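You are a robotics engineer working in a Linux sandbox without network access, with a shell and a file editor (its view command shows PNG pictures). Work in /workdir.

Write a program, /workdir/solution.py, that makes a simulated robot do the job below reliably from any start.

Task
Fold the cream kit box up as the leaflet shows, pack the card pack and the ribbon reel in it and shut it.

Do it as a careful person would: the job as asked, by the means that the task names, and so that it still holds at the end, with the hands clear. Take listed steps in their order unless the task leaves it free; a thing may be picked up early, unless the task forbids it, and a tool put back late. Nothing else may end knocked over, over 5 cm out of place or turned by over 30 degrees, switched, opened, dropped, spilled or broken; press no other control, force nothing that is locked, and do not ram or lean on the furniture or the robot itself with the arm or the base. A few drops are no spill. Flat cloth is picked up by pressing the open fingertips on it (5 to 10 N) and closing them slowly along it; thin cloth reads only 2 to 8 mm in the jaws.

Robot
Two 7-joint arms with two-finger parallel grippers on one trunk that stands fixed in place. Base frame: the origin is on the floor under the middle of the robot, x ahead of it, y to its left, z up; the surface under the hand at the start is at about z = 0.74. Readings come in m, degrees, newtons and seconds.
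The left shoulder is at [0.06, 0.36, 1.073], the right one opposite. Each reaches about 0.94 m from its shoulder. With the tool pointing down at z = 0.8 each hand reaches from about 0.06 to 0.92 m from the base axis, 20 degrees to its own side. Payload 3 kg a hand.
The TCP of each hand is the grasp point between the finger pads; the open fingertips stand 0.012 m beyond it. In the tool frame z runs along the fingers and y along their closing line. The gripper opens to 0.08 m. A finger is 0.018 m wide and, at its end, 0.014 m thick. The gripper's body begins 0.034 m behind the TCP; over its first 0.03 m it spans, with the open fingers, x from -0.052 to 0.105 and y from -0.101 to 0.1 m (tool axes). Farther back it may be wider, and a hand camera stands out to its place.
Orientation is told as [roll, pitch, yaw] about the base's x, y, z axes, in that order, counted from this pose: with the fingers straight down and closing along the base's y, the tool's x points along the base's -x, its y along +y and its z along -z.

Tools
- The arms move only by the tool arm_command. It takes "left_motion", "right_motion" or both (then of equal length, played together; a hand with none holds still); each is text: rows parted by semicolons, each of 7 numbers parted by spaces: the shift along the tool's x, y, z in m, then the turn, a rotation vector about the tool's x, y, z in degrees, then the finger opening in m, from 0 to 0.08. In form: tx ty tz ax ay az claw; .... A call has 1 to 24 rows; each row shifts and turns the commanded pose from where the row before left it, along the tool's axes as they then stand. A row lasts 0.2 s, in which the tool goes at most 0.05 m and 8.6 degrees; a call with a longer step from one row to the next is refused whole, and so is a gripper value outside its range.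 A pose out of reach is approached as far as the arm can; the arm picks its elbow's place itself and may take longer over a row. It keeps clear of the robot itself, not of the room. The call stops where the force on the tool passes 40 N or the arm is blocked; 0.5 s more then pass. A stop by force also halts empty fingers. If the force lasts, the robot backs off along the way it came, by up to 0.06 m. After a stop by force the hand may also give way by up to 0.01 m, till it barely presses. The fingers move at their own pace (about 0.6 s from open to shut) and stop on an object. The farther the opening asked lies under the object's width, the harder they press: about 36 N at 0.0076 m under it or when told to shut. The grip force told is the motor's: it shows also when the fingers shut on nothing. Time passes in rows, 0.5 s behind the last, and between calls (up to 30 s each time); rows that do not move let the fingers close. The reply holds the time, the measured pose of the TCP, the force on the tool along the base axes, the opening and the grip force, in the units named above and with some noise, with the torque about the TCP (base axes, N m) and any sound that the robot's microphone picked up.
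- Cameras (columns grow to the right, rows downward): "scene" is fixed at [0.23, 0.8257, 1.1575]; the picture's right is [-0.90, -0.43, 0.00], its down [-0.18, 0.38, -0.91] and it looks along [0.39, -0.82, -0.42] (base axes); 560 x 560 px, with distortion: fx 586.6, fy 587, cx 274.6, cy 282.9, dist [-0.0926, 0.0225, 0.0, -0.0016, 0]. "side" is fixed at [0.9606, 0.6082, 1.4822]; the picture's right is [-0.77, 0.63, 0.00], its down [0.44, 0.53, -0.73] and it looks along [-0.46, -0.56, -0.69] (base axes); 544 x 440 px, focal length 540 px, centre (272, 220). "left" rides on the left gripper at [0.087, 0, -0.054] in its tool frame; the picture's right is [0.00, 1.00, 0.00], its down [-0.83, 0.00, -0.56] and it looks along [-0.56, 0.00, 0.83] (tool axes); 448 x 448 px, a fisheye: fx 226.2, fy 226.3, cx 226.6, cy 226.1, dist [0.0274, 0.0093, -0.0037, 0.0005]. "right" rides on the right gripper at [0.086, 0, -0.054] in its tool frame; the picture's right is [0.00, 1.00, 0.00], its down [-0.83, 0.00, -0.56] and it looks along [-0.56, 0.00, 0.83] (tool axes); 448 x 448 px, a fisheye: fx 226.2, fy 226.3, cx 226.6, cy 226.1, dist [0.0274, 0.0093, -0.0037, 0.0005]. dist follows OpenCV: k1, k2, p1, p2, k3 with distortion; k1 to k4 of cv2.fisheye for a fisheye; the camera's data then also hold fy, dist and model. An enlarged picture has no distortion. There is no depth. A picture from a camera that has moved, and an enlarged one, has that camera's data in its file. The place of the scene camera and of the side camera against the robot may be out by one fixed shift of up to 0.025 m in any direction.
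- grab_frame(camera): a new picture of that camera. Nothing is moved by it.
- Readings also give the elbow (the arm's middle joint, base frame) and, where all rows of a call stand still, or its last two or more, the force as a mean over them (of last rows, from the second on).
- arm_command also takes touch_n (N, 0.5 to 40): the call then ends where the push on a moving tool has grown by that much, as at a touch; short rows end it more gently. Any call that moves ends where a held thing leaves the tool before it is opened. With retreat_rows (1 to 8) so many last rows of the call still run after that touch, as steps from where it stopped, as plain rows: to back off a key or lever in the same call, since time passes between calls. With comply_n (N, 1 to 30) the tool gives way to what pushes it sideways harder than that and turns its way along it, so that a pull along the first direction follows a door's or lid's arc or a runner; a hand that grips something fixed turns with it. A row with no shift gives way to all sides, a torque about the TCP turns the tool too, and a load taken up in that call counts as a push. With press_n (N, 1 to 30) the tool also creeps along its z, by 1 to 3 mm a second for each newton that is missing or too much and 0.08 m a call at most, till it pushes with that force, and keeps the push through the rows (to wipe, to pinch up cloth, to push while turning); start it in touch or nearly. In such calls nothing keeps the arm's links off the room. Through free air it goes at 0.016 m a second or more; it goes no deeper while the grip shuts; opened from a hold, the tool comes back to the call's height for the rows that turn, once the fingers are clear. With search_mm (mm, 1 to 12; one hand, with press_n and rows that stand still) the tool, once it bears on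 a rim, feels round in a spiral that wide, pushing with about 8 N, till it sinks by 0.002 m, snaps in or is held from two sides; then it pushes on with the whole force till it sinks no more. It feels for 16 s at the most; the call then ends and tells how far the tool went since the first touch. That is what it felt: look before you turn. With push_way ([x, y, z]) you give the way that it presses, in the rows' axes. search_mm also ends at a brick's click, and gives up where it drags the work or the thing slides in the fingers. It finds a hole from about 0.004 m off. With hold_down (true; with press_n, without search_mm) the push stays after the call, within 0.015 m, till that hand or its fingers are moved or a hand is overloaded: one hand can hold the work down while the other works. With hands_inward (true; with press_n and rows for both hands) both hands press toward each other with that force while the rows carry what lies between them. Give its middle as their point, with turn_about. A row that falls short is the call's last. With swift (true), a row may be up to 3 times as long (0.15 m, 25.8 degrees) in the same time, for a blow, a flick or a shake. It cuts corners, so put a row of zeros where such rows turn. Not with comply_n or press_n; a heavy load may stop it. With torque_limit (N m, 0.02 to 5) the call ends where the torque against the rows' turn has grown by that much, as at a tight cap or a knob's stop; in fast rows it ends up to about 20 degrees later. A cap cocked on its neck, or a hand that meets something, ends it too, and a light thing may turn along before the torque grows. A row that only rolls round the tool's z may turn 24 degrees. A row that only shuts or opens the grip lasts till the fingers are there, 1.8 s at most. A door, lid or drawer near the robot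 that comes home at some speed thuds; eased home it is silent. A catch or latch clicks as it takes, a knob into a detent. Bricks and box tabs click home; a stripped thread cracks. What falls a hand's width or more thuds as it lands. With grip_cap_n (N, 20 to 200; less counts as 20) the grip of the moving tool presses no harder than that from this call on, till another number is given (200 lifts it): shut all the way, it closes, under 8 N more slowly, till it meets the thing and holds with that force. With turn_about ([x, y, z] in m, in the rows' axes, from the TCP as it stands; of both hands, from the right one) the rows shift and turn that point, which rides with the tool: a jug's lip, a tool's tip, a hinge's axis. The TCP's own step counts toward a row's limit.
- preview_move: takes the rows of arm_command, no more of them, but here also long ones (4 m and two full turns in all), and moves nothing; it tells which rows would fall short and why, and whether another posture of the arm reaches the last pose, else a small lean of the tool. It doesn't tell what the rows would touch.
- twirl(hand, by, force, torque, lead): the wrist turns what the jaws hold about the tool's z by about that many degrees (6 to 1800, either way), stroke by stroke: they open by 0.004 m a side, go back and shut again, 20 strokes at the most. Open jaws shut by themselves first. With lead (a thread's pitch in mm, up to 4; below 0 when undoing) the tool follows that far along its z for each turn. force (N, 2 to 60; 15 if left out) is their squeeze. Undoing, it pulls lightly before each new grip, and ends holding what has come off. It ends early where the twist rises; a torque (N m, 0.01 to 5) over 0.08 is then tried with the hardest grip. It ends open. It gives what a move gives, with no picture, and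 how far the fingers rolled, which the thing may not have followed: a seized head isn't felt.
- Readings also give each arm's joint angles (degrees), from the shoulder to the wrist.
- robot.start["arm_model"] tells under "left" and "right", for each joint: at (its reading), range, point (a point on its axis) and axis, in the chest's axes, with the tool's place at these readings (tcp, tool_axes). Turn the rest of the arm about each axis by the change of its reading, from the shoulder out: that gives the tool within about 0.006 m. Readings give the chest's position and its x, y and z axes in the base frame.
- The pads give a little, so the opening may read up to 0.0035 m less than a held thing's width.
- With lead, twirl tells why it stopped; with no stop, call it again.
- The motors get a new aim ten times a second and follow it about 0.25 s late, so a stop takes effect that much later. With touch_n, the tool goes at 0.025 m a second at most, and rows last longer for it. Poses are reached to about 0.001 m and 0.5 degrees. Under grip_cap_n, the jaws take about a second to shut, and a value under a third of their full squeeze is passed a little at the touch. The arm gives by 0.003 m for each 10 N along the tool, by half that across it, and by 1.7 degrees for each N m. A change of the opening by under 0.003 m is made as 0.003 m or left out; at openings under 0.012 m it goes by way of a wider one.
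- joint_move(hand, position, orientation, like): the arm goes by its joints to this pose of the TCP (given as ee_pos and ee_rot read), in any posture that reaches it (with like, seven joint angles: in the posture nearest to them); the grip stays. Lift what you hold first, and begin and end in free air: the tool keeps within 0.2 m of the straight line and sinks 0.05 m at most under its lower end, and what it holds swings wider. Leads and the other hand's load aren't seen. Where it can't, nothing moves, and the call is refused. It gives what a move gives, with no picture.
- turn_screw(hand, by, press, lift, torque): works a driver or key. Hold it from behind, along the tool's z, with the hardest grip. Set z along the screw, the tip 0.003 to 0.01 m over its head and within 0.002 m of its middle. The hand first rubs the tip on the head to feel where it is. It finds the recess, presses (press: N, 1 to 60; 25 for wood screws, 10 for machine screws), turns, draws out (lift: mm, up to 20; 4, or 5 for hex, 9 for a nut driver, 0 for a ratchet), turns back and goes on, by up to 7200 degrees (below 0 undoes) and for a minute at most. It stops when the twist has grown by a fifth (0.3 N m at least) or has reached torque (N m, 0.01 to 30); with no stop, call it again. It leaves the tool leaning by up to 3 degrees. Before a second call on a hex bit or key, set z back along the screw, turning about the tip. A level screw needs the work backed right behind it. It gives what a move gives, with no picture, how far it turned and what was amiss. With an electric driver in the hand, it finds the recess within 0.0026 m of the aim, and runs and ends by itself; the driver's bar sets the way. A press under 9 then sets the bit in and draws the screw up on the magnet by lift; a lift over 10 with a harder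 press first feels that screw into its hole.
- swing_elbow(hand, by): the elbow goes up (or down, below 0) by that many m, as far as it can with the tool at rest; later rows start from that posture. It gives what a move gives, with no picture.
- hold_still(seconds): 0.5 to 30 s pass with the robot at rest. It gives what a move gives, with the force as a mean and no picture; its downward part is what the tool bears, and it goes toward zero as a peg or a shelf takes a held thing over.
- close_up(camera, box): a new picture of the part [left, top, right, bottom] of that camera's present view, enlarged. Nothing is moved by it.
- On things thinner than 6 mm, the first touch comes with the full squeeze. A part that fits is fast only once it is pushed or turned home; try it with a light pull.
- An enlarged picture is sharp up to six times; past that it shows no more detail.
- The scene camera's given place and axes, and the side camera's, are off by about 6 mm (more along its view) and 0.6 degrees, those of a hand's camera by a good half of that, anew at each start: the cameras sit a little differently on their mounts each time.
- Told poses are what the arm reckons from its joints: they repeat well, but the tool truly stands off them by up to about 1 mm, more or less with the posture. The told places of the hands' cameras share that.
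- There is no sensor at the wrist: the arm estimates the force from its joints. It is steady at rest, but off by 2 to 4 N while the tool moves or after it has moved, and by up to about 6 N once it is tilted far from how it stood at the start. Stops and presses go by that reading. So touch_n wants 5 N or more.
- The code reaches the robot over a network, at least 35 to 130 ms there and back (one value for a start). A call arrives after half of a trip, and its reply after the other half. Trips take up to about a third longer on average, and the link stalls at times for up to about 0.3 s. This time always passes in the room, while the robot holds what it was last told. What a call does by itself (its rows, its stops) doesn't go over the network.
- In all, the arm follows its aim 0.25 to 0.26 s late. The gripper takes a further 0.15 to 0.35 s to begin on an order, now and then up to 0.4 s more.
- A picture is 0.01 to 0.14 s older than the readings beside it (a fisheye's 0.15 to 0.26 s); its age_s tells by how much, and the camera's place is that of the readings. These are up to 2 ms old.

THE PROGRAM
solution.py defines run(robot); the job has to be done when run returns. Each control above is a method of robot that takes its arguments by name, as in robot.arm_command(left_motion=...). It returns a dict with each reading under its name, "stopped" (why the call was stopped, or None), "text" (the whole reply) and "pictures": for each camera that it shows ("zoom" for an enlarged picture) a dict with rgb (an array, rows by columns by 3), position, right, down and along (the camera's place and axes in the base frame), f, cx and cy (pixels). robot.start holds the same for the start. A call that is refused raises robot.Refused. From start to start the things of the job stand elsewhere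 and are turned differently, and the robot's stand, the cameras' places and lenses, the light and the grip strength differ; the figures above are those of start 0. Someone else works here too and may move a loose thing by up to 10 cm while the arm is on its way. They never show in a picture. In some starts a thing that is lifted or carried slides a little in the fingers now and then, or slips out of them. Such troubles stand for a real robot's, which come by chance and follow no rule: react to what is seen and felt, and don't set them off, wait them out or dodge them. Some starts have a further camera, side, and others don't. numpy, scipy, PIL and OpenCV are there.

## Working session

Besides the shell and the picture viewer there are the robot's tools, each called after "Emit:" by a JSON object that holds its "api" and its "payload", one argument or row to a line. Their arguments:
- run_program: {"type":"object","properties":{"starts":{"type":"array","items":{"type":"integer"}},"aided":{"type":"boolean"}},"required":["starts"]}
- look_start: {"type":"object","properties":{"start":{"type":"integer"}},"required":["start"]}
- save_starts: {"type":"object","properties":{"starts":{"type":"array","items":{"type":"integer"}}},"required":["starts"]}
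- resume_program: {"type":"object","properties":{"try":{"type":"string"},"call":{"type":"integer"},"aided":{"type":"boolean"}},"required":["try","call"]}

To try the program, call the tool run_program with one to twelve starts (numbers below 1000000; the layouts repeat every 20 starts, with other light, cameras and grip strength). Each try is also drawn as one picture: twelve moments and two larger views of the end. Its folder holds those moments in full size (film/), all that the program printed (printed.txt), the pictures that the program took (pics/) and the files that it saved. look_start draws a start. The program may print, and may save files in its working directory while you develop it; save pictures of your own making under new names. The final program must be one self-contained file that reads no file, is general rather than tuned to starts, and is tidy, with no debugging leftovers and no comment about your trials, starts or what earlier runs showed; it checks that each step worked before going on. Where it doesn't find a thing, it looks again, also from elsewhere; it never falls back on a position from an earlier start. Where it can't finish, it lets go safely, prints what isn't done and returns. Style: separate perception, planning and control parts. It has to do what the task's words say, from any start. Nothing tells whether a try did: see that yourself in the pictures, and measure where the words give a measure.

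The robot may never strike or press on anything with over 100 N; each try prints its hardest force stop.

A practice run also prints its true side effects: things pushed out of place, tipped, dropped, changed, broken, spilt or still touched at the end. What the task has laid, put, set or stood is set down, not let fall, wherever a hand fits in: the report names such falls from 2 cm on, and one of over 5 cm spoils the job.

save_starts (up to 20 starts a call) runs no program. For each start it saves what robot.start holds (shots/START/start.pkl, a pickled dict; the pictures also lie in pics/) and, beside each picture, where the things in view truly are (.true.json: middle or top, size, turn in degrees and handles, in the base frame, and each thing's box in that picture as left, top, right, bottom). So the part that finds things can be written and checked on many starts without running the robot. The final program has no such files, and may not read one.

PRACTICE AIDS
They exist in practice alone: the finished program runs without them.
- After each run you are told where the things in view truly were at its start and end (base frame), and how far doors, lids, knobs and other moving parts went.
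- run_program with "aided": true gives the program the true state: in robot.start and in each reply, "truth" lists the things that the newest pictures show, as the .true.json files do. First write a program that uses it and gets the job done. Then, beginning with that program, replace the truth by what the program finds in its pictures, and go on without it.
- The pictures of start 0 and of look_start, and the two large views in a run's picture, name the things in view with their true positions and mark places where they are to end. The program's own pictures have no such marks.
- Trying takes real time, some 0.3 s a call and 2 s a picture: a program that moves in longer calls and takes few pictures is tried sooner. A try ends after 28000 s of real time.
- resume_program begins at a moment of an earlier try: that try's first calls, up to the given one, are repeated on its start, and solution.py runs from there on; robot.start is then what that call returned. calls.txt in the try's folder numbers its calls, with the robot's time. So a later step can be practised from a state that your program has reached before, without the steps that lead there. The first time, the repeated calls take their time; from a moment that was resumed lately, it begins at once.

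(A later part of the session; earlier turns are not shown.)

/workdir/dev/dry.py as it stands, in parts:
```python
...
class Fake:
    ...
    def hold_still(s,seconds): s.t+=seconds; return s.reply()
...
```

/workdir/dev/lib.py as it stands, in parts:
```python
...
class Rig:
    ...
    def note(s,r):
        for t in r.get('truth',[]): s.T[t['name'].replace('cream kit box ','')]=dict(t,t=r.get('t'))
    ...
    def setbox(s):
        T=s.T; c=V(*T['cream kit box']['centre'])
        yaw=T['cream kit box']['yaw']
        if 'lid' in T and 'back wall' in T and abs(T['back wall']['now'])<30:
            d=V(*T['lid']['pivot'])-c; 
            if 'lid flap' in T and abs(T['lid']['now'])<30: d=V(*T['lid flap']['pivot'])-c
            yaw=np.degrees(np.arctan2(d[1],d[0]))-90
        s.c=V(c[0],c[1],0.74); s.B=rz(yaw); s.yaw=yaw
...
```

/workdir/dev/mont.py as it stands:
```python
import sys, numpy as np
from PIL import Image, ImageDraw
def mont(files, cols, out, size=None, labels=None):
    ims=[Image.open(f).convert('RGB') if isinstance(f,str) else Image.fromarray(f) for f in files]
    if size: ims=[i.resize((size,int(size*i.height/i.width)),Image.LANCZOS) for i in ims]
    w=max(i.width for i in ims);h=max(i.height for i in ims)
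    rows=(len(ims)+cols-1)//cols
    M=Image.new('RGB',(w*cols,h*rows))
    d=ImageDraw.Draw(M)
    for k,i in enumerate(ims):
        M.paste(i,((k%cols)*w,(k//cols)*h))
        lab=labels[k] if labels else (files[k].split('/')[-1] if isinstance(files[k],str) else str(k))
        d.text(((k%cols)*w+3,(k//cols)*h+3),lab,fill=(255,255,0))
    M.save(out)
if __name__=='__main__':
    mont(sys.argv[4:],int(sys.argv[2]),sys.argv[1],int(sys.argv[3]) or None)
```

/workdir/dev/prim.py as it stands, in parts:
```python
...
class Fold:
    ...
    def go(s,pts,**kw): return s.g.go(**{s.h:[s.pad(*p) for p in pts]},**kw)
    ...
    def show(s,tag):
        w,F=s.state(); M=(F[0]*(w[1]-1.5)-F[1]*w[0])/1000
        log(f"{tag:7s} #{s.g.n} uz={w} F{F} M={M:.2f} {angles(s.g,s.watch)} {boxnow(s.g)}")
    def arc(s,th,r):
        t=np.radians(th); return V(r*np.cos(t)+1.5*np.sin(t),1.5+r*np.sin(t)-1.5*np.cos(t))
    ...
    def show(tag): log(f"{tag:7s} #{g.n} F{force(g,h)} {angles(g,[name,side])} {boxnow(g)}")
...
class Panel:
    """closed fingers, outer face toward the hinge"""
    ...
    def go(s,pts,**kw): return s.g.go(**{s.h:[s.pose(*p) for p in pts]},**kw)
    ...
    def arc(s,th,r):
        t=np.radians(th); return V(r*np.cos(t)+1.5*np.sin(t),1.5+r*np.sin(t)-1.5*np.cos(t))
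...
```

```bash
cd /workdir; cat dev/st.py; cat dev/e11.py; cat dev/mk.sh; cat dev/last.sh; cat dev/dry.py
```

```text
YH,YW=40,-30
def sides(g):
    RL=rx(-37)@rz(90)@DOWN
    g.go(left=g.P((0,140,120),RL)+(0.08,),right=g.P((0,-200,160),DOWN)+(0.0,))
    hold(g,'left',(0,YH),RL,30); g.show('h1'); g.setbox()
    Panel(g,'right','wall top',(0,-121),(0,-1),0,56.5,watch=['front wall','inner wall']).bite(N=15,stops=(10,22,36,55,72)); g.setbox(); g.show('chain')
    for sx,name in ((1,'right side'),(-1,'left side')):
        g.go(right=g.P((0,-150,90),rz(90)@DOWN))
        f=Panel(g,'right',name,(sx*86.5,YW),(sx,0),90,53); g.go(right=g.P((sx*160,-100,80),f.R0)); f.bite(N=13,above=50)
        g.go(right=g.P((sx*160,-100,80),f.R0)); g.setbox(); g.show(name)
    release(g,'left',20); g.setbox()
    hold(g,'left',(0,155),RL,30); g.show('h3'); g.setbox()
    Panel(g,'right','left side',(-86.5,30),(-1,0),90,53,watch=['left front ear']).sweep(152,70); g.show('sweepL')
    g.setbox()
    Panel(g,'right','right side',(86.5,30),(1,0),90,53,watch=['right front ear']).sweep(152,90); g.show('sweepR')
    g.setbox()
def ears(g):
    for sx in (1,-1):
        ear(g,'right',sx,-1,(140,)); g.setbox(); g.show('ear')
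    g.go(right=g.P((0,-108,100),rz(90)@DOWN)+(0.08,),tail=3)
    hold(g,'right',(0,-108),rx(17)@rz(90)@DOWN,25); g.setbox(); g.show('h4')
    release(g,'left',100); g.go(left=g.P((0,160,110),DOWN))
    for sx in (1,-1):
        ear(g,'left',sx,1,(162,)); g.setbox(); g.show('ear')
def front(g,sx=1,yaw=90):
    g.go(left=[g.P((-40*sx,90,110),DOWN),g.P((-86*sx,60,110),rx(-20)@rz(90)@DOWN)])
    pinch_hold(g,'left',(-86.5*sx,32,35),rx(-28)@rz(90)@DOWN); g.setbox(); g.show('pinch')
    release(g,'right',70); g.setbox(); log(boxnow(g),force(g,'left'))
    g.setbox()
    roll(g,sx,yaw); g.show('roll')
    g.snap('scene',(0,0,40),0.17); g.snap('side',(0,0,40),0.17)
def run(robot):
    g=Rig(robot); g.setbox()
    if g.r['t']<1: sides(g); ears(g)
    else: g.n=85
    front(g)
#!/bin/bash
cat /workdir/dev/lib.py /workdir/dev/prim.py /workdir/dev/st.py "$@" > /workdir/solution.py
#!/bin/bash
cd /workdir; d=$(ls -d runs/* | sort -V | tail -1); echo $d; cat $d/log.txt; tail -n 12 $d/printed.txt | cut -c1-300; ls $d/pics/*_zoom.png >/dev/null 2>&1 && python3 dev/mont.py dev/m.png ${1:-4} ${2:-450} $d/pics/*_zoom.png
"""dry run of solution.py: kinematics and clearances only"""
import sys, os, json
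sys.path.insert(0,'/workdir/dev')
from clear import *
class Fake:
    class Refused(Exception): pass
    def __init__(s,start,pose=None):
        s.start=dict(TR.start(start)); T=TR.truth(start)
        if pose is not None:
            c0,y0=TR.frame(T); c0=V(*c0,0); Rr=rz(pose[2]-np.degrees(y0)); c1=V(pose[0],pose[1],0)
            for t in T.values():
                if t['name'].startswith('cream'):
                    for k in ('centre','pivot'):
                        if k in t: t[k]=list(Rr@(V(*t[k])-c0)+c1)
        s.start['truth']=list(T.values())
        s.q={h:np.array(s.start[h+'_joint angles'],float) for h in ('left','right')}
        s.p={h:(V(*s.start[h+'_ee_pos']),rpy(s.start[h+'_ee_rot']),0.08) for h in s.q}
        for h in s.q: s.q[h],_=track(h,s.q[h],*s.p[h][:2])
        s.t=0; s.reset()
    def reset(s): s.hh=(999,); s.aa=(999,); s.err=0; s.lim=(999,)
    def reply(s):
        r={'t':s.t,'stopped':None,'text':''}
        for h in s.q:
            p,R,g=s.p[h]; r[h+'_ee_pos']=list(p); r[h+'_ee_rot']=list(Rot.from_matrix(R@DOWN).as_euler('xyz',degrees=True))
            r[h+'_ft_force']=[0,0,0]; r[h+'_ft_torque']=[0,0,0]; r[h+'_finger_gap']=g; r[h+'_joint angles']=list(s.q[h]); r[h+'_gripper_force']=0
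        return r
    def arm_command(s,left_motion=None,right_motion=None,**kw):
        M={h:[[float(v) for v in r.split()] for r in m.split(';')] for h,m in (('left',left_motion),('right',right_motion)) if m}
        n=len(next(iter(M.values()))); assert n<=24
        for i in range(n):
            for h,m in M.items():
                p,R,g=s.p[h]; r=m[i]
                s.p[h]=(p+R@V(*r[:3]),R@Rot.from_rotvec(r[3:6],degrees=True).as_matrix(),r[6])
                s.q[h],e=track(h,s.q[h],*s.p[h][:2]); s.err=max(s.err,e)
                lo,hi=np.array(AM[h]['range']).T; d=np.minimum(s.q[h]-lo,hi-s.q[h]); s.lim=min(s.lim,(round(d.min()),h[0],int(d.argmin())+1))
            s.t+=0.2
            if i%3==2 or i==n-1:
                if np.linalg.norm(s.p['left'][0]-s.p['right'][0])<0.3: s.hh=min(s.hh,hand_hand(s.p['left'],s.p['right']))
                s.aa=min(s.aa,arms(s.q['left'],s.q['right'],s.p['left'],s.p['right']))
        s.t+=0.5
        return s.reply()
    def hold_still(s,seconds): s.t+=seconds; return s.reply()
    def close_up(s,**k): return s.reply()
    def grab_frame(s,**k): return s.reply()
if __name__=='__main__':
    pose=[float(v) for v in sys.argv[2:5]] or None
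    F=Fake(int(sys.argv[1]),pose); G={}
    exec(open('/workdir/solution.py').read(),G)
    G['log']=lambda *a:None
    def show(s,tag,*a,**k):
        print(f'{tag:12s} t={F.t:.0f} hands{F.hh} arms{F.aa} lim{F.lim} err{F.err*1000:.0f}',*([np.round(F.q['left']),np.round(F.q['right'])] if os.environ.get('Q') else [])); F.reset()
    G['Rig'].show=show; G['Rig'].snap=lambda *a,**k:None
    G['angles']=lambda *a:''
    G['run'](F)
```

```bash
cd /workdir; ls runs | tr '\n' ' '; echo; grep -h -E "^o1[5-9][0-9]" runs/*/log.txt | cut -c1-150 | sort -u | head -30
```

```text
002_start2 003_start16 004_start16 005_start16 006_start16 007_start16 008_start16 009_start16 010_start16 011_start16 012_start16 013_start16 014_start16 015_start16 016_start16 017_start16 018_start16 019_start16 020_start16 021_start16 022_start16 023_start16 024_start16 025_start16 026_start16 027_start16 028_start16 029_start16 
o150       #17 t=39 R [-11.2  35.1  27.7] e[-0.3  0.1  0.5] F[-2.3 -0.7  0.1] box[2 1 2] y4 t0 | left side=0.3
o150       #37 t=87 R [11.4 35.4 28. ] e[0.4 0.4 0.8] F[-0.1 -0.6 -1.6] box[0 0 2] y4 t0 | right side=0.5
o152   #47 uz=[-33.6  26.2] F[13. 13.] ls=142.1 lfe=-8.7 box[0 0] y4 t0
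o152   #48 uz=[-33.6  25.3] F[12.8 12.7] ls=142.0 lfe=-8.6 box[1 0] y4 t0
o152   #53 uz=[-32.4  27.8] F[3.  8.7] rs=140.2 rfe=-6.1 box[0 0] y4 t0
o152   #54 uz=[-32.3  26.9] F[ 7.4 12.3] rs=140.4 rfe=-6.2 box[-1  0] y4 t0
o155      uz=[-36.9  20.4] F[ 0.8 -0.4] hinge=-81 ang=-0.2 back=-0.2 lid=0.3 L[-1.2  1.2 29.5]
o155      uz=[-38.   19.6] F[-2.5  0.6] hinge=81 ang=-0.1 back=-0.2 lid=0.2 L[-5.8  3.8 27. ]
o155    #37 uz=[-38.8  19.9] F[1.5 1.3] left side=0.5 lid=0.1 box[-1  0] y4 t0
o155    #45 uz=[-38.   21.2] F[0.6 1.3] left side=2.1 lid=0.1 box[0 0] y4 t0
o155    #59 uz=[-35.1  28. ] F[16.  15.2] M=0.96 left side=142.8 left front ear=-9.8 box[1 1] y5 t0
o155    #66 uz=[-31.6  28.4] F[ 7.1 11.2] M=0.55 right side=140.7 right front ear=-6.7 box[0 0] y5 t0
o155    #67 uz=[-34.2  27.4] F[12.7 15.5] M=0.86 left side=142.9 lid=0.0 box[1 1] y5 t0
o160       #19 t=45 R [-7.5 34.7 21. ] e[ 0.2 -0.3  0.4] F[ 0.6 -0.1 -0.3] box[2 1 2] y4 t0 | left side=0.3
o160       #39 t=93 R [ 8.3 34.4 21.6] e[ 0.7 -0.6  1. ] F[ 0.9 -0.7  1.1] box[0 0 2] y4 t0 | right side=0.5
o168       #21 t=51 R [-6.3 35.5 15.9] e[-0.5  0.5  0.8] F[ 0.2 -0.7  2.3] box[2 1 2] y4 t0 | left side=0.3
o168       #41 t=98 R [ 6.9 35.2 16.4] e[1.1 0.2 1.3] F[-0.8 -1.3  1.8] box[0 0 2] y4 t0 | right side=0.5
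o168      uz=[-39.9  10.9] F[0.6 1.2] hinge=-81 ang=-0.2 back=-0.2 lid=0.3 L[-1.2  1.2 29.6]
o168      uz=[-40.8  10.5] F[-1.3  1.3] hinge=81 ang=-0.1 back=-0.2 lid=0.2 L[-5.7  3.8 27. ]
o168    #39 uz=[-42.   10.5] F[0.3 0.6] left side=0.5 lid=0.1 box[-1  1] y4 t0
o168    #47 uz=[-41.5  11.6] F[1.3 1.7] left side=2.1 lid=0.1 box[0 1] y4 t0
o175    #46 uz=[-40.5   6. ] F[-0.8 -0.1] right side=6.7 lid=0.1 box[0 0] y4 t0
o175    #54 uz=[-41.2   7. ] F[0.2 0.2] right side=3.5 lid=0.1 box[0 0] y4 t0
```

```bash
cd /workdir; tail -n 28 runs/027*/log.txt | cut -c1-170; cat dev/clear.py | head -70
```

```text
h4         #72 t=142 R [  -1.2 -107.7    4.8] e[0. 0. 0.] F[ 1.   2.6 25.1] box[0 0 2] y4 t0
--- ear right back ear
0       #76 F[-0.9  0.3  0.8] right back ear=-0.6 right side=68.6 box[0 0] y4 t0
162     #78 F[-1.6  1.4 -1.2] right back ear=158.0 right side=63.0 box[0 0] y4 t0
rel     #79 F[-1.4  0.2 -0.7] right back ear=83.5 right side=63.5 box[0 0] y4 t0
ear        #80 t=167 L [78.4 98.6 88.6] e[ 0.9 -0.3  0.7] F[-1.9  1.2  0.7] box[0 0 2] y4 t0
--- ear left back ear
0       #82 F[-2.2  1.6 -0.9] left back ear=-0.6 left side=71.2 box[0 0] y4 t0
162     #84 F[-0.5  1.6 -1.2] left back ear=156.3 left side=63.9 box[0 0] y4 t0
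rel     #85 F[-0.6  1.6  0.4] left back ear=82.2 left side=64.6 box[0 0] y4 t0
ear        #86 t=186 L [-76.6  98.1  89.3] e[ 0.9 -0.9  1.4] F[-0.9  0.6 -1.7] box[0 0 2] y4 t0
around box[0 0] y4 t0 fw=-0.2 wt=2.0 iw=15.3 ls=64.6 rs=63.5 lfe=72.4 rfe=71.0
pinched 0.0026 [-3.9  0.2  2.4] box[0 0] y4 t0
hold left [86.5 31.1 36.5] F[-4.9 -1.6 25.8] tare[ 0.7  2.6 -0.7] box[0 0] y4 t0 left side=64.6 right side=89.4
pinch      #91 t=198 L [86.5 31.1 36.5] e[0. 0. 0.] F[-4.2  0.9 25.1] box[0 0 1] y4 t0
box[0 0] y4 t0 [-4.   0.7 24.3]
under   #94 F[-3.  -2.7 -0.6] L[-3.8  0.9 23.9] gap0.0 fw=-0.1 wt=2.0 iw=14.8 ls=64.6* rs=89.5 lfe=72.4 rfe=70.9 box[0 0] y4 t0
(20, 30, 10) #95 F[ 1.  -3.1  1.5] L[-1.   5.1 24.3] gap0.0 fw=11.0 wt=16.5 iw=39.5 ls=64.6* rs=88.8 lfe=72.4 rfe=71.4 box[1 4] y4 t0
(42, 32, 12) #96 F[-2.5 -2.4 -2.4] L[ 3.3  3.6 24.6] gap0.0 fw=25.5 wt=26.2 iw=40.9 ls=64.6* rs=85.2 lfe=72.4 rfe=74.1 box[1 4] y4 t0
(65, 34, 12) #97 F[ 1.4 -1.6  1. ] L[-4.5  5.2 26. ] gap20.3 fw=52.6 wt=24.1 iw=39.4 ls=64.6 rs=89.6 lfe=72.4 rfe=87.1 box[1 4] y4 t0
(88, 35, 12) #98 F[ 4.8 -1.9  3.7] L[-3.8  4.7 24. ] gap36.1 fw=76.7 wt=24.5 iw=40.1 ls=64.7 rs=89.8 lfe=85.1 rfe=88.8 box[1 4] y4 t0
(91, 55, 12) #99 F[-0.4 -1.3  6.8] L[-3.5  5.9 25.1] gap38.5 fw=90.5 wt=25.1 iw=40.9 ls=68.3 rs=89.9 lfe=106.1 rfe=90.0 box[1 3] y4 t0
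(91, 78, 14) #100 F[-6.7 -9.  27.3] L[-2.3  5.4 24.6] gap39.3 fw=91.4 wt=28.0 iw=48.2 ls=71.1 rs=89.6 lfe=112.6 rfe=117.7 box[1 4] y4 t0
hooked     #100 t=219 R [ 29.6 -47.1  57.7] e[-0.4 -1.1 11. ] F[-6.7 -9.  27.3] box[1 4 1] y4 t0
free    #102 F[-3.3 -6.1 21.7] L[-1.5  0.6 -1.5] gap39.8 fw=91.3 wt=29.0 iw=53.1 ls=73.6 rs=89.6 lfe=115.9 rfe=112.9 box[2 4] y4 t0
(91, 92, 20) #103 F[-9.8 -2.9 36.1] L[-1.3  1.5 -1.7] gap38.0 fw=91.8 wt=33.0 iw=52.7 ls=76.2 rs=89.3 lfe=119.8 rfe=132.2 box[2 4] y4 t0
ABORT stopped in row 2 (right hand): the force on the tool passed its limit at 45 N (the readings are from after the stop); the commanded pose is now the measured one [1.
abort      #104 t=225 L [ 85.8 182.3 124. ] e[ -2.3  -1.4 -11.4] F[-1.3  2.8 -2.1] R [ 31.7 -43.4  57.8] e[ 1.7  4.8 27.9] F[ 0.4 -0.   7. ] box[3 8 1] y5 t0
from model import *
from scipy.spatial import ConvexHull
from functools import lru_cache
def hull(P,d=7):
    H=ConvexHull(P); eq=np.unique(np.round(H.equations,4),axis=0); pts=[P[H.vertices]]
    for s in H.simplices:
        a,b,c=P[s]; n=max(1,int(max(np.linalg.norm(b-a),np.linalg.norm(c-a),np.linalg.norm(c-b))/d))
        pts.append(np.array([a+(b-a)*i/n+(c-a)*j/n for i in range(n+1) for j in range(n+1-i)]))
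    pts=np.vstack(pts); _,i=np.unique(np.round(pts/d*1.2),axis=0,return_index=True)
    return eq,np.vstack([P[H.vertices],pts[i]])
@lru_cache(None)
def parts(h,g):
    s=1 if h=='left' else -1
    P={'bar':np.vstack([boxc((-18,18),(-97,97),(-34,)),boxc((-20,20),(-102,102),(-42,-90)),boxc((-32,32),(-20,20),(-92,-100)),boxc((-10,10),(-s*102,),(-120,))]),
       'block':boxc((-52,-32),(-20,20),(-84,-44)),
       'cam':boxc((-13,13),(-13,13),(-26,0))@CAMR+V(87,0,-54),
       'stalk':np.vstack([boxc((85,92),(-5,5),(-62,-72)),boxc((20,27),(-5,5),(-95,-105))]),
       'pilot':np.vstack([boxc((-30,30),(s*88,),(-120,-102)),boxc((-42,42),(-30,30),(-150,-102))])}
    for t in (1,-1):
        P['f%d'%t]=np.vstack([boxc((-9,9),(t*g,t*(g+14)),(12,-6)),boxc((-10,10),(t*(g+12),t*(g+26)),(-34,))])
    return {n:hull(p,7 if n[0]!='f' else 5) for n,p in P.items()}
def sd(eq,p): return (p@eq[:,:3].T+eq[:,3]).max(1)
def hand_hand(L,R):
    out=[]
    (pl,Rl,gl),(pr,Rr,gr)=L,R
    M=Rl.T@Rr; t=Rl.T@(pr-pl)*1000
    A=parts('left',round(gl*500)); B=parts('right',round(gr*500))
    for b,(eb,qb) in B.items():
        qb=qb@M.T+t
        for a,(ea,qa) in A.items():
            d=sd(ea,qb).min()
            if d<40: d=max(d,sd(eb,(qa-t)@M).min())
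            out.append((round(d),a,b))
    return min(out)
def hand_pts(h,H,skip=()):
    p,R,g=H
    return {n:q/1000@R.T+p for n,(e,q) in parts(h,round(g*500)).items() if n[0] not in skip}
def pt_caps(P,C):
    out=[]
    for n,a,b,r in C:
        t=np.clip((P-a)@(b-a)/max((b-a)@(b-a),1e-9),0,1)
        out.append((round(1000*(np.linalg.norm(P-a-t[:,None]*(b-a),axis=1).min()-r)),n))
    return min(out)
@lru_cache(None)
def ppts(n):
    P=np.array(PANELS[n][3],float)
    E=np.vstack([P[i]+(P[(i+1)%len(P)]-P[i])*np.linspace(0,1,2+int(np.linalg.norm(P[(i+1)%len(P)]-P[i])/5))[:,None] for i in range(len(P))])
    G=np.array([(x,y) for x in np.arange(P[:,0].min(),P[:,0].max(),10) for y in np.arange(P[:,1].min(),P[:,1].max(),10) if cv2.pointPolygonTest(P.astype(np.float32),(x,y),False)>0]).reshape(-1,2)
    Q=np.vstack([E,G]); return np.c_[Q,np.full(len(Q),1.5)]
def hand_card(h,H,c,B,ang,fingers=False):
    p,R,g=H; out=[(99,'','')]
    for n in PANELS:
        Rp,t=ptf(n,ang); Q=ppts(n)@Rp.T+t; Q=Q[Q[:,2]>5]
        if not len(Q): continue
        Q=((Q/1000@B.T+c)-p)@R*1000
        for a,(e,q) in parts(h,round(g*500)).items():
            if a[0]=='f' and not fingers: continue
            out.append((round(sd(e,Q).min()-1.5),a,n))
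    for a,P in hand_pts(h,H,'f').items(): out.append((round((P[:,2].min()-0.743)*1000),a,'flat'))
    return min(out)
def arms(ql,qr,L,R):
    cl,cr=caps('left',ql),caps('right',qr)
    o=[min((round(1000*(segd(a[1],a[2],b[1],b[2])-a[3]-b[3])),a[0],b[0]) for a in cl for b in cr)]
    for n,P in hand_pts('left',L,'f').items(): d=pt_caps(P,cr); o.append((d[0],n,d[1]))
    for n,P in hand_pts('right',R,'f').items(): d=pt_caps(P,cl); o.append((d[0],d[1],n))
    return min(o)
def track(h,q,p,R):
    c,C,_,_=fk(h,q); w=Rot.from_matrix(R@C.T).as_rotvec(); n=max(1,int(np.linalg.norm(w)/0.15),int(np.linalg.norm(p-c)/0.04))
    for i in range(1,n+1): q,e=ik(h,q,c+(p-c)*i/n,Rot.from_rotvec(w*i/n).as_matrix()@C)
    return q,e
```

```bash
cd /workdir; grep -n -E "o152|rel|sweep" runs/028*/log.txt | cut -c1-120 | head -14; sed -n 44,52p runs/028*/calls.txt | cut -c1-160
```

```text
10:rel    #14 uz=[64.  54.6] F[0.1 1.2] wt=4.9 fw=0.8 iw=26.4 box[-1  2] y4 t0
18:rel    #26 uz=[59.4 42.8] F[-0.6  1.2] rs=20.8 box[-2 -1] y3 t0
26:rel    #38 uz=[59.4 39.3] F[-0.5  0.4] ls=17.3 box[3 1] y4 t0
30:--- sweep left side
32:o152   #47 uz=[-33.6  26.2] F[13. 13.] ls=142.1 lfe=-8.7 box[0 0] y4 t0
33:rel    #48 uz=[42.1 40.7] F[ 0.4 -0.4] ls=73.9 lfe=-0.7 box[0 0] y4 t0
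34:sweepL     #49 t=86 R [-142.6   30.    89. ] e[ 0.9 -0.  -1. ] F[ 0.1 -1.2  0. ] box[0 0 2] y4 t0
35:--- sweep right side
37:o152   #53 uz=[-32.4  27.8] F[3.  8.7] rs=140.2 rfe=-6.1 box[0 0] y4 t0
38:rel    #54 uz=[43.3 41.7] F[-0.8  0.1] rs=73.0 rfe=-0.8 box[0 0] y4 t0
39:sweepR     #55 t=100 R [144.   29.6  89.1] e[ 0.5 -0.4 -0.9] F[-2.  -0.1 -1.3] box[0 0 2] y4 t0
43:rel     #60 F[-0.7 -1.2 -0.4] right front ear=71.6 right side=68.5 box[0 0] y4 t0
48:rel     #66 F[ 1.7 -0.3 -1. ] left front ear=71.9 left side=70.4 box[0 0] y4 t0
55:rel     #78 F[-2.3  0.3  0.2] right back ear=83.7 right side=63.4 box[0 0] y4 t0
44 74.0 s arm_command
45 75.4 s arm_command
46 79.5 s arm_command
47 82.1 s arm_command
48 84.9 s arm_command
49 85.8 s arm_command
50 88.4 s arm_command
51 90.0 s arm_command
52 94.1 s arm_command
```

```bash
cd /workdir; cat > dev/e12.py <<'E'
def run(robot):
    g=Rig(robot); g.setbox(); g.n=47
    s=Panel(g,'right','left side',(-86.5,30),(-1,0),90,53,watch=['left front ear','left back ear']); s.tilt=0; rr=42
    s.show('start')
    def rel():
        s.go([s.arc(t,rr) for t in np.linspace(145,90,6)]+[(43,rr)],step=0.02,tail=2); s.show('rel')
    def push(top):
        s.go([(1.5,rr)]+[s.arc(t,rr) for t in np.linspace(90,top,8)],step=0.01,tail=2); s.show(f'o{top}')
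    g.r=robot.hold_still(seconds=30); g.note(g.r); s.show('held'); rel()
    for k in range(3): push(152); rel()
    push(162); rel()
    g.r=robot.hold_still(seconds=30); g.note(g.r); s.show('waited')
E
dev/mk.sh dev/e12.py
```

```text
(no output)
```

Emit:
{"api": "resume_program", "payload": {
  "try": "028_start16",
  "call": 47,
  "aided": true
}}

```text
start 16: the program ran to its end; ended at 171 s after 11 calls; force stops 0; side effects: kitbox lid is still touched; picture: runs/030_start16/film.png
truly, at the start (base frame, m): cream kit box middle [0.537, 0.017, 0.741], turned 4.0 degrees; card pack middle [0.539, -0.259, 0.756], turned -85.0 degrees; cream kit box inside top [0.536, 0.019, 0.743], turned 4.0 degrees; ribbon reel middle [0.669, -0.255, 0.756], turned -88.0 degrees; cream kit box right back ear middle [0.643, 0.117, 0.741], turned to 0.0 degrees (shut 90.0, open 0.0); cream kit box right lid wing middle [0.625, 0.208, 0.741], turned to 0.0 degrees (shut 90.0, open 0.0); cream kit box right side middle [0.649, 0.025, 0.741], turned to -0.0 degrees (shut 90.0, open 0.0); cream kit box back wall middle [0.53, 0.11, 0.741], turned to -0.0 degrees (shut 90.0, open 0.0); cream kit box lid middle [0.524, 0.198, 0.741], turned to -0.0 degrees (shut 90.0, open 0.0); leaflet middle [0.888, -0.013, 0.873], turned -93.0 degrees; cream kit box right front ear middle [0.656, -0.067, 0.741], turned to -0.0 degrees (shut 90.0, open 0.0); cream kit box lid flap middle [0.519, 0.281, 0.741], turned to 0.0 degrees (shut 90.0, open 0.0); goods board middle [0.609, -0.257, 0.744], turned -88.0 degrees; cream kit box left back ear middle [0.417, 0.102, 0.741], turned to 0.0 degrees (shut 90.0, open 0.0); cream kit box front wall middle [0.543, -0.076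, 0.741], turned to -0.0 degrees (shut 90.0, open 0.0); cream kit box left lid wing middle [0.423, 0.194, 0.741], turned to 0.0 degrees (shut 90.0, open 0.0)
truly, at the end (base frame, m): cream kit box middle [0.539, 0.021, 0.742], turned 5.0 degrees; card pack middle [0.539, -0.259, 0.756], turned -85.0 degrees; cream kit box inside top [0.539, 0.023, 0.743], turned 5.0 degrees; ribbon reel middle [0.669, -0.255, 0.756], turned -88.0 degrees; cream kit box lid middle [0.524, 0.202, 0.741], turned to 0.1 degrees (shut 90.0, open 0.0); cream kit box left side middle [0.452, 0.014, 0.768], turned to 88.4 degrees (shut 90.0, open 0.0); cream kit box back wall middle [0.531, 0.114, 0.741], turned to -0.1 degrees (shut 90.0, open 0.0); cream kit box left back ear middle [0.438, 0.105, 0.768], turned to -13.1 degrees (shut 90.0, open 0.0); cream kit box lid flap middle [0.516, 0.285, 0.741], turned to 0.1 degrees (shut 90.0, open 0.0); cream kit box right lid wing middle [0.625, 0.214, 0.742], turned to 0.3 degrees (shut 90.0, open 0.0); cream kit box left lid wing middle [0.422, 0.196, 0.742], turned to 0.3 degrees (shut 90.0, open 0.0); cream kit box right back ear middle [0.642, 0.123, 0.751], turned to 0.1 degrees (shut 90.0, open 0.0); cream kit box left front ear middle [0.453, -0.078, 0.768], turned to -12.9 degrees (shut 90.0, open 0.0); cream kit box front wall middle [0.547, -0.071, 0.742], turned to 0.0 degrees (shut 90.0, open 0.0); cream kit box right side middle [0.65, 0.031, 0.751], turned to 20.7 degrees (shut 90.0, open 0.0); cream kit box wall top middle [0.55, -0.101, 0.742], turned to 4.9 degrees (shut 90.0, open 0.0)
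truly, parts that move: cream kit box right back ear turns from 90 (shut) to 0 (open) degrees: 0 at the start, 0 to 0.1 on the way, 0.1 at the end; cream kit box right lid wing turns from 90 (shut) to 0 (open) degrees: 0 at the start, 0 to 0.3 on the way, 0.3 at the end; cream kit box right side turns from 90 (shut) to 0 (open) degrees: -0 at the start, -0 to 49 on the way, 20.7 at the end; cream kit box back wall turns from 90 (shut) to 0 (open) degrees: -0 at the start, -0.1 to 0.2 on the way, -0.1 at the end; cream kit box lid turns from 90 (shut) to 0 (open) degrees: -0 at the start, -0.2 to 0.1 on the way, 0.1 at the end; cream kit box right front ear turns from 90 (shut) to 0 (open) degrees: -0 at the start, -0 to -0 on the way, -0 at the end; cream kit box lid flap turns from 90 (shut) to 0 (open) degrees: 0 at the start, 0 to 0.1 on the way, 0.1 at the end; cream kit box left back ear turns from 90 (shut) to 0 (open) degrees: 0 at the start, -27.7 to 0.2 on the way, -13.1 at the end
```

```bash
cd /workdir; dev/last.sh | cut -c1-150
```

```text
runs/030_start16
start  #47 uz=[-33.7  25.8] F[13. 13.] ls=142.1 lfe=-8.7 lbe=-8.7 box[0 0] y4 t0
held   #47 uz=[-35.9  23.7] F[6.2 6.6] ls=147.6 lfe=-27.4 lbe=-27.7 box[1 0] y4 t0
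rel    #48 uz=[39.4 37.5] F[ 0.8 -1.1] ls=88.1 lfe=-13.0 lbe=-13.2 box[1 0] y4 t0
o152   #49 uz=[-36.8  22.7] F[14.5 13.5] ls=147.3 lfe=-22.4 lbe=-22.5 box[1 0] y4 t0
rel    #50 uz=[38.7 37.6] F[-2.4  0.5] ls=88.2 lfe=-12.9 lbe=-13.2 box[1 0] y4 t0
o152   #51 uz=[-36.7  22.5] F[13.9 11.6] ls=147.1 lfe=-22.2 lbe=-22.4 box[2 1] y5 t0
rel    #52 uz=[38.4 37.6] F[-0.1 -0.8] ls=88.2 lfe=-12.8 lbe=-13.1 box[2 1] y5 t0
o152   #53 uz=[-36.9  22.6] F[13.9 11.8] ls=147.1 lfe=-22.1 lbe=-22.2 box[2 1] y5 t0
rel    #54 uz=[38.2 38. ] F[2.4 0.8] ls=88.2 lfe=-12.8 lbe=-13.0 box[2 1] y5 t0
o162   #55 uz=[-39.5  20.3] F[22.  22.4] ls=148.8 lfe=-25.3 lbe=-25.4 box[4 1] y5 t0
rel    #56 uz=[38.2 38.1] F[1.2 0.4] ls=88.4 lfe=-12.9 lbe=-13.1 box[4 1] y5 t0
waited #56 uz=[38.1 38.1] F[1.2 0.3] ls=88.4 lfe=-12.9 lbe=-13.1 box[3 1] y5 t0
```

```bash
cd /workdir; cat > dev/e12.py <<'E'
def run(robot):
    g=Rig(robot); g.setbox(); g.n=47
    s=Panel(g,'right','left side',(-86.5,30),(-1,0),90,53,watch=['left front ear','left back ear']); s.tilt=0; rr=42
    def rel():
        s.go([s.arc(t,rr) for t in np.linspace(145,90,6)]+[(43,rr)],step=0.02,tail=2); s.show('rel')
    def push(top):
        s.go([(1.5,rr)]+[s.arc(t,rr) for t in np.linspace(90,top,8)],step=0.01,tail=2); s.show(f'o{top}')
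    def wait(t):
        g.r=robot.hold_still(seconds=t); g.note(g.r); s.show(f'w{t}')
    rel()
    for top,t in ((140,5),(140,10),(140,30),(140,30),(146,10),(146,30),(152,10),(152,30),(152,30)):
        push(top); wait(t); rel()
E
dev/mk.sh dev/e12.py
```

```text
(no output)
```

Emit:
{"api": "resume_program", "payload": {
  "try": "028_start16",
  "call": 47,
  "aided": true
}}

```text
start 16: the program ran to its end; ended at 332 s after 28 calls; force stops 0; side effects: kitbox lid is still touched; picture: runs/031_start16/film.png
truly, at the start (base frame, m): cream kit box middle [0.537, 0.017, 0.741], turned 4.0 degrees; card pack middle [0.539, -0.259, 0.756], turned -85.0 degrees; cream kit box inside top [0.536, 0.019, 0.743], turned 4.0 degrees; ribbon reel middle [0.669, -0.255, 0.756], turned -88.0 degrees; cream kit box right back ear middle [0.643, 0.117, 0.741], turned to 0.0 degrees (shut 90.0, open 0.0); cream kit box right lid wing middle [0.625, 0.208, 0.741], turned to 0.0 degrees (shut 90.0, open 0.0); cream kit box right side middle [0.649, 0.025, 0.741], turned to -0.0 degrees (shut 90.0, open 0.0); cream kit box back wall middle [0.53, 0.11, 0.741], turned to -0.0 degrees (shut 90.0, open 0.0); cream kit box lid middle [0.524, 0.198, 0.741], turned to -0.0 degrees (shut 90.0, open 0.0); leaflet middle [0.888, -0.013, 0.873], turned -93.0 degrees; cream kit box right front ear middle [0.656, -0.067, 0.741], turned to -0.0 degrees (shut 90.0, open 0.0); cream kit box lid flap middle [0.519, 0.281, 0.741], turned to 0.0 degrees (shut 90.0, open 0.0); goods board middle [0.609, -0.257, 0.744], turned -88.0 degrees; cream kit box left back ear middle [0.417, 0.102, 0.741], turned to 0.0 degrees (shut 90.0, open 0.0); cream kit box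 front wall middle [0.543, -0.076, 0.741], turned to -0.0 degrees (shut 90.0, open 0.0); cream kit box left lid wing middle [0.423, 0.194, 0.741], turned to 0.0 degrees (shut 90.0, open 0.0)
truly, at the end (base frame, m): cream kit box middle [0.54, 0.022, 0.742], turned 5.0 degrees; card pack middle [0.539, -0.259, 0.756], turned -85.0 degrees; cream kit box inside top [0.54, 0.023, 0.743], turned 5.0 degrees; ribbon reel middle [0.669, -0.255, 0.756], turned -88.0 degrees; cream kit box lid middle [0.524, 0.202, 0.741], turned to 0.1 degrees (shut 90.0, open 0.0); cream kit box left side middle [0.454, 0.014, 0.768], turned to 91.3 degrees (shut 90.0, open 0.0); cream kit box back wall middle [0.532, 0.114, 0.741], turned to -0.1 degrees (shut 90.0, open 0.0); cream kit box left back ear middle [0.434, 0.102, 0.768], turned to -24.7 degrees (shut 90.0, open 0.0); cream kit box lid flap middle [0.516, 0.285, 0.741], turned to 0.1 degrees (shut 90.0, open 0.0); cream kit box right lid wing middle [0.624, 0.214, 0.742], turned to 0.4 degrees (shut 90.0, open 0.0); cream kit box left lid wing middle [0.422, 0.196, 0.742], turned to 0.4 degrees (shut 90.0, open 0.0); cream kit box left front ear middle [0.45, -0.077, 0.768], turned to -24.5 degrees (shut 90.0, open 0.0); cream kit box right back ear middle [0.642, 0.124, 0.751], turned to 0.1 degrees (shut 90.0, open 0.0); cream kit box front wall middle [0.548, -0.071, 0.742], turned to -0.0 degrees (shut 90.0, open 0.0); cream kit box right side middle [0.651, 0.032, 0.751], turned to 20.6 degrees (shut 90.0, open 0.0); cream kit box wall top middle [0.551, -0.101, 0.742], turned to 4.9 degrees (shut 90.0, open 0.0)
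truly, parts that move: cream kit box right back ear turns from 90 (shut) to 0 (open) degrees: 0 at the start, 0 to 0.1 on the way, 0.1 at the end; cream kit box right lid wing turns from 90 (shut) to 0 (open) degrees: 0 at the start, 0 to 0.4 on the way, 0.4 at the end; cream kit box right side turns from 90 (shut) to 0 (open) degrees: -0 at the start, -0 to 20.8 on the way, 20.6 at the end; cream kit box back wall turns from 90 (shut) to 0 (open) degrees: -0 at the start, -0.1 to -0 on the way, -0.1 at the end; cream kit box lid turns from 90 (shut) to 0 (open) degrees: -0 at the start, -0 to 0.1 on the way, 0.1 at the end; cream kit box right front ear turns from 90 (shut) to 0 (open) degrees: -0 at the start, -0 to -0 on the way, -0 at the end; cream kit box lid flap turns from 90 (shut) to 0 (open) degrees: 0 at the start, 0 to 0.1 on the way, 0.1 at the end; cream kit box left back ear turns from 90 (shut) to 0 (open) degrees: 0 at the start, -46.5 to 0 on the way, -24.7 at the end
```

```bash
cd /workdir; dev/last.sh | cut -c1-100
```

```text
runs/031_start16
rel    #48 uz=[39.1 37.7] F[0.3 0.2] ls=73.9 lfe=-0.6 lbe=-0.6 box[0 0] y4 t0
o140   #49 uz=[-31.7  26.9] F[9.4 3.5] ls=140.2 lfe=-6.2 lbe=-6.2 box[1 0] y4 t0
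w5     #49 uz=[-32.8  26.3] F[6.7 1.6] ls=142.1 lfe=-12.2 lbe=-12.4 box[1 0] y4 t0
rel    #50 uz=[38.8 37.8] F[-1.1  1.8] ls=83.3 lfe=-0.7 lbe=-0.6 box[1 0] y4 t0
o140   #51 uz=[-31.9  27. ] F[10.3  5.4] ls=140.2 lfe=-6.1 lbe=-6.2 box[1 0] y4 t0
w10    #51 uz=[-33.   26.4] F[7.5 3.4] ls=142.2 lfe=-12.4 lbe=-12.6 box[1 0] y4 t0
rel    #52 uz=[39.2 37.7] F[-1.7  1.1] ls=84.4 lfe=-0.6 lbe=-0.6 box[1 0] y4 t0
o140   #53 uz=[-32.2  27.3] F[10.   5.7] ls=140.2 lfe=-6.2 lbe=-6.2 box[1 0] y4 t0
w30    #53 uz=[-33.8  26.8] F[6.5 4. ] ls=142.1 lfe=-12.1 lbe=-12.3 box[1 0] y4 t0
rel    #54 uz=[39. 38.] F[0.5 0.7] ls=84.5 lfe=-0.7 lbe=-0.6 box[1 0] y4 t0
o140   #55 uz=[-32.6  27.5] F[11.4  3.4] ls=139.9 lfe=-5.6 lbe=-5.7 box[1 0] y4 t0
w30    #55 uz=[-33.6  27.1] F[8.2 1.8] ls=141.6 lfe=-11.0 lbe=-11.2 box[2 1] y5 t0
rel    #56 uz=[39.4 37.8] F[-0.2 -1.3] ls=84.5 lfe=-0.8 lbe=-0.8 box[2 1] y5 t0
o146   #57 uz=[-34.4  25.2] F[15.1 11.6] ls=141.9 lfe=-8.6 lbe=-8.6 box[2 1] y5 t0
w10    #57 uz=[-36.   23.8] F[9.1 6.3] ls=146.2 lfe=-22.8 lbe=-23.1 box[3 1] y5 t0
rel    #58 uz=[38.7 38. ] F[ 0.4 -0.2] ls=87.1 lfe=-9.4 lbe=-9.5 box[3 1] y5 t0
o146   #59 uz=[-35.7  24.7] F[11.3 10. ] ls=144.5 lfe=-16.7 lbe=-16.8 box[3 1] y5 t0
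w30    #59 uz=[-37.   24.1] F[7.8 7.9] ls=146.7 lfe=-24.4 lbe=-24.7 box[3 1] y5 t0
rel    #60 uz=[38.4 37.9] F[ 0.4 -0.4] ls=87.5 lfe=-10.9 lbe=-11.1 box[3 1] y5 t0
o152   #61 uz=[-37.   22.8] F[15.9 13.1] ls=146.4 lfe=-20.2 lbe=-20.3 box[3 1] y5 t0
w10    #61 uz=[-38.6  20.9] F[10.8  7.6] ls=151.2 lfe=-39.4 lbe=-39.8 box[3 1] y5 t0
rel    #62 uz=[38.  38.5] F[-0.2 -0.6] ls=89.9 lfe=-18.7 lbe=-18.9 box[3 1] y5 t0
o152   #63 uz=[-38.2  22.2] F[14.1 11. ] ls=148.2 lfe=-26.3 lbe=-26.4 box[3 1] y5 t0
w30    #63 uz=[-40.1  20.6] F[7.9 5.6] ls=152.7 lfe=-46.1 lbe=-46.5 box[4 1] y5 t0
rel    #64 uz=[37.9 38. ] F[1.2 1.3] ls=91.3 lfe=-24.4 lbe=-24.6 box[4 1] y5 t0
o152   #65 uz=[-39.1  22.3] F[ 9.9 10.3] ls=149.4 lfe=-30.7 lbe=-30.9 box[4 1] y5 t0
w30    #65 uz=[-40.5  20.7] F[5.6 6.5] ls=152.6 lfe=-45.7 lbe=-46.0 box[4 2] y5 t0
rel    #66 uz=[37.7 38.5] F[-0.4  0.8] ls=91.3 lfe=-24.5 lbe=-24.7 box[4 2] y5 t0
```

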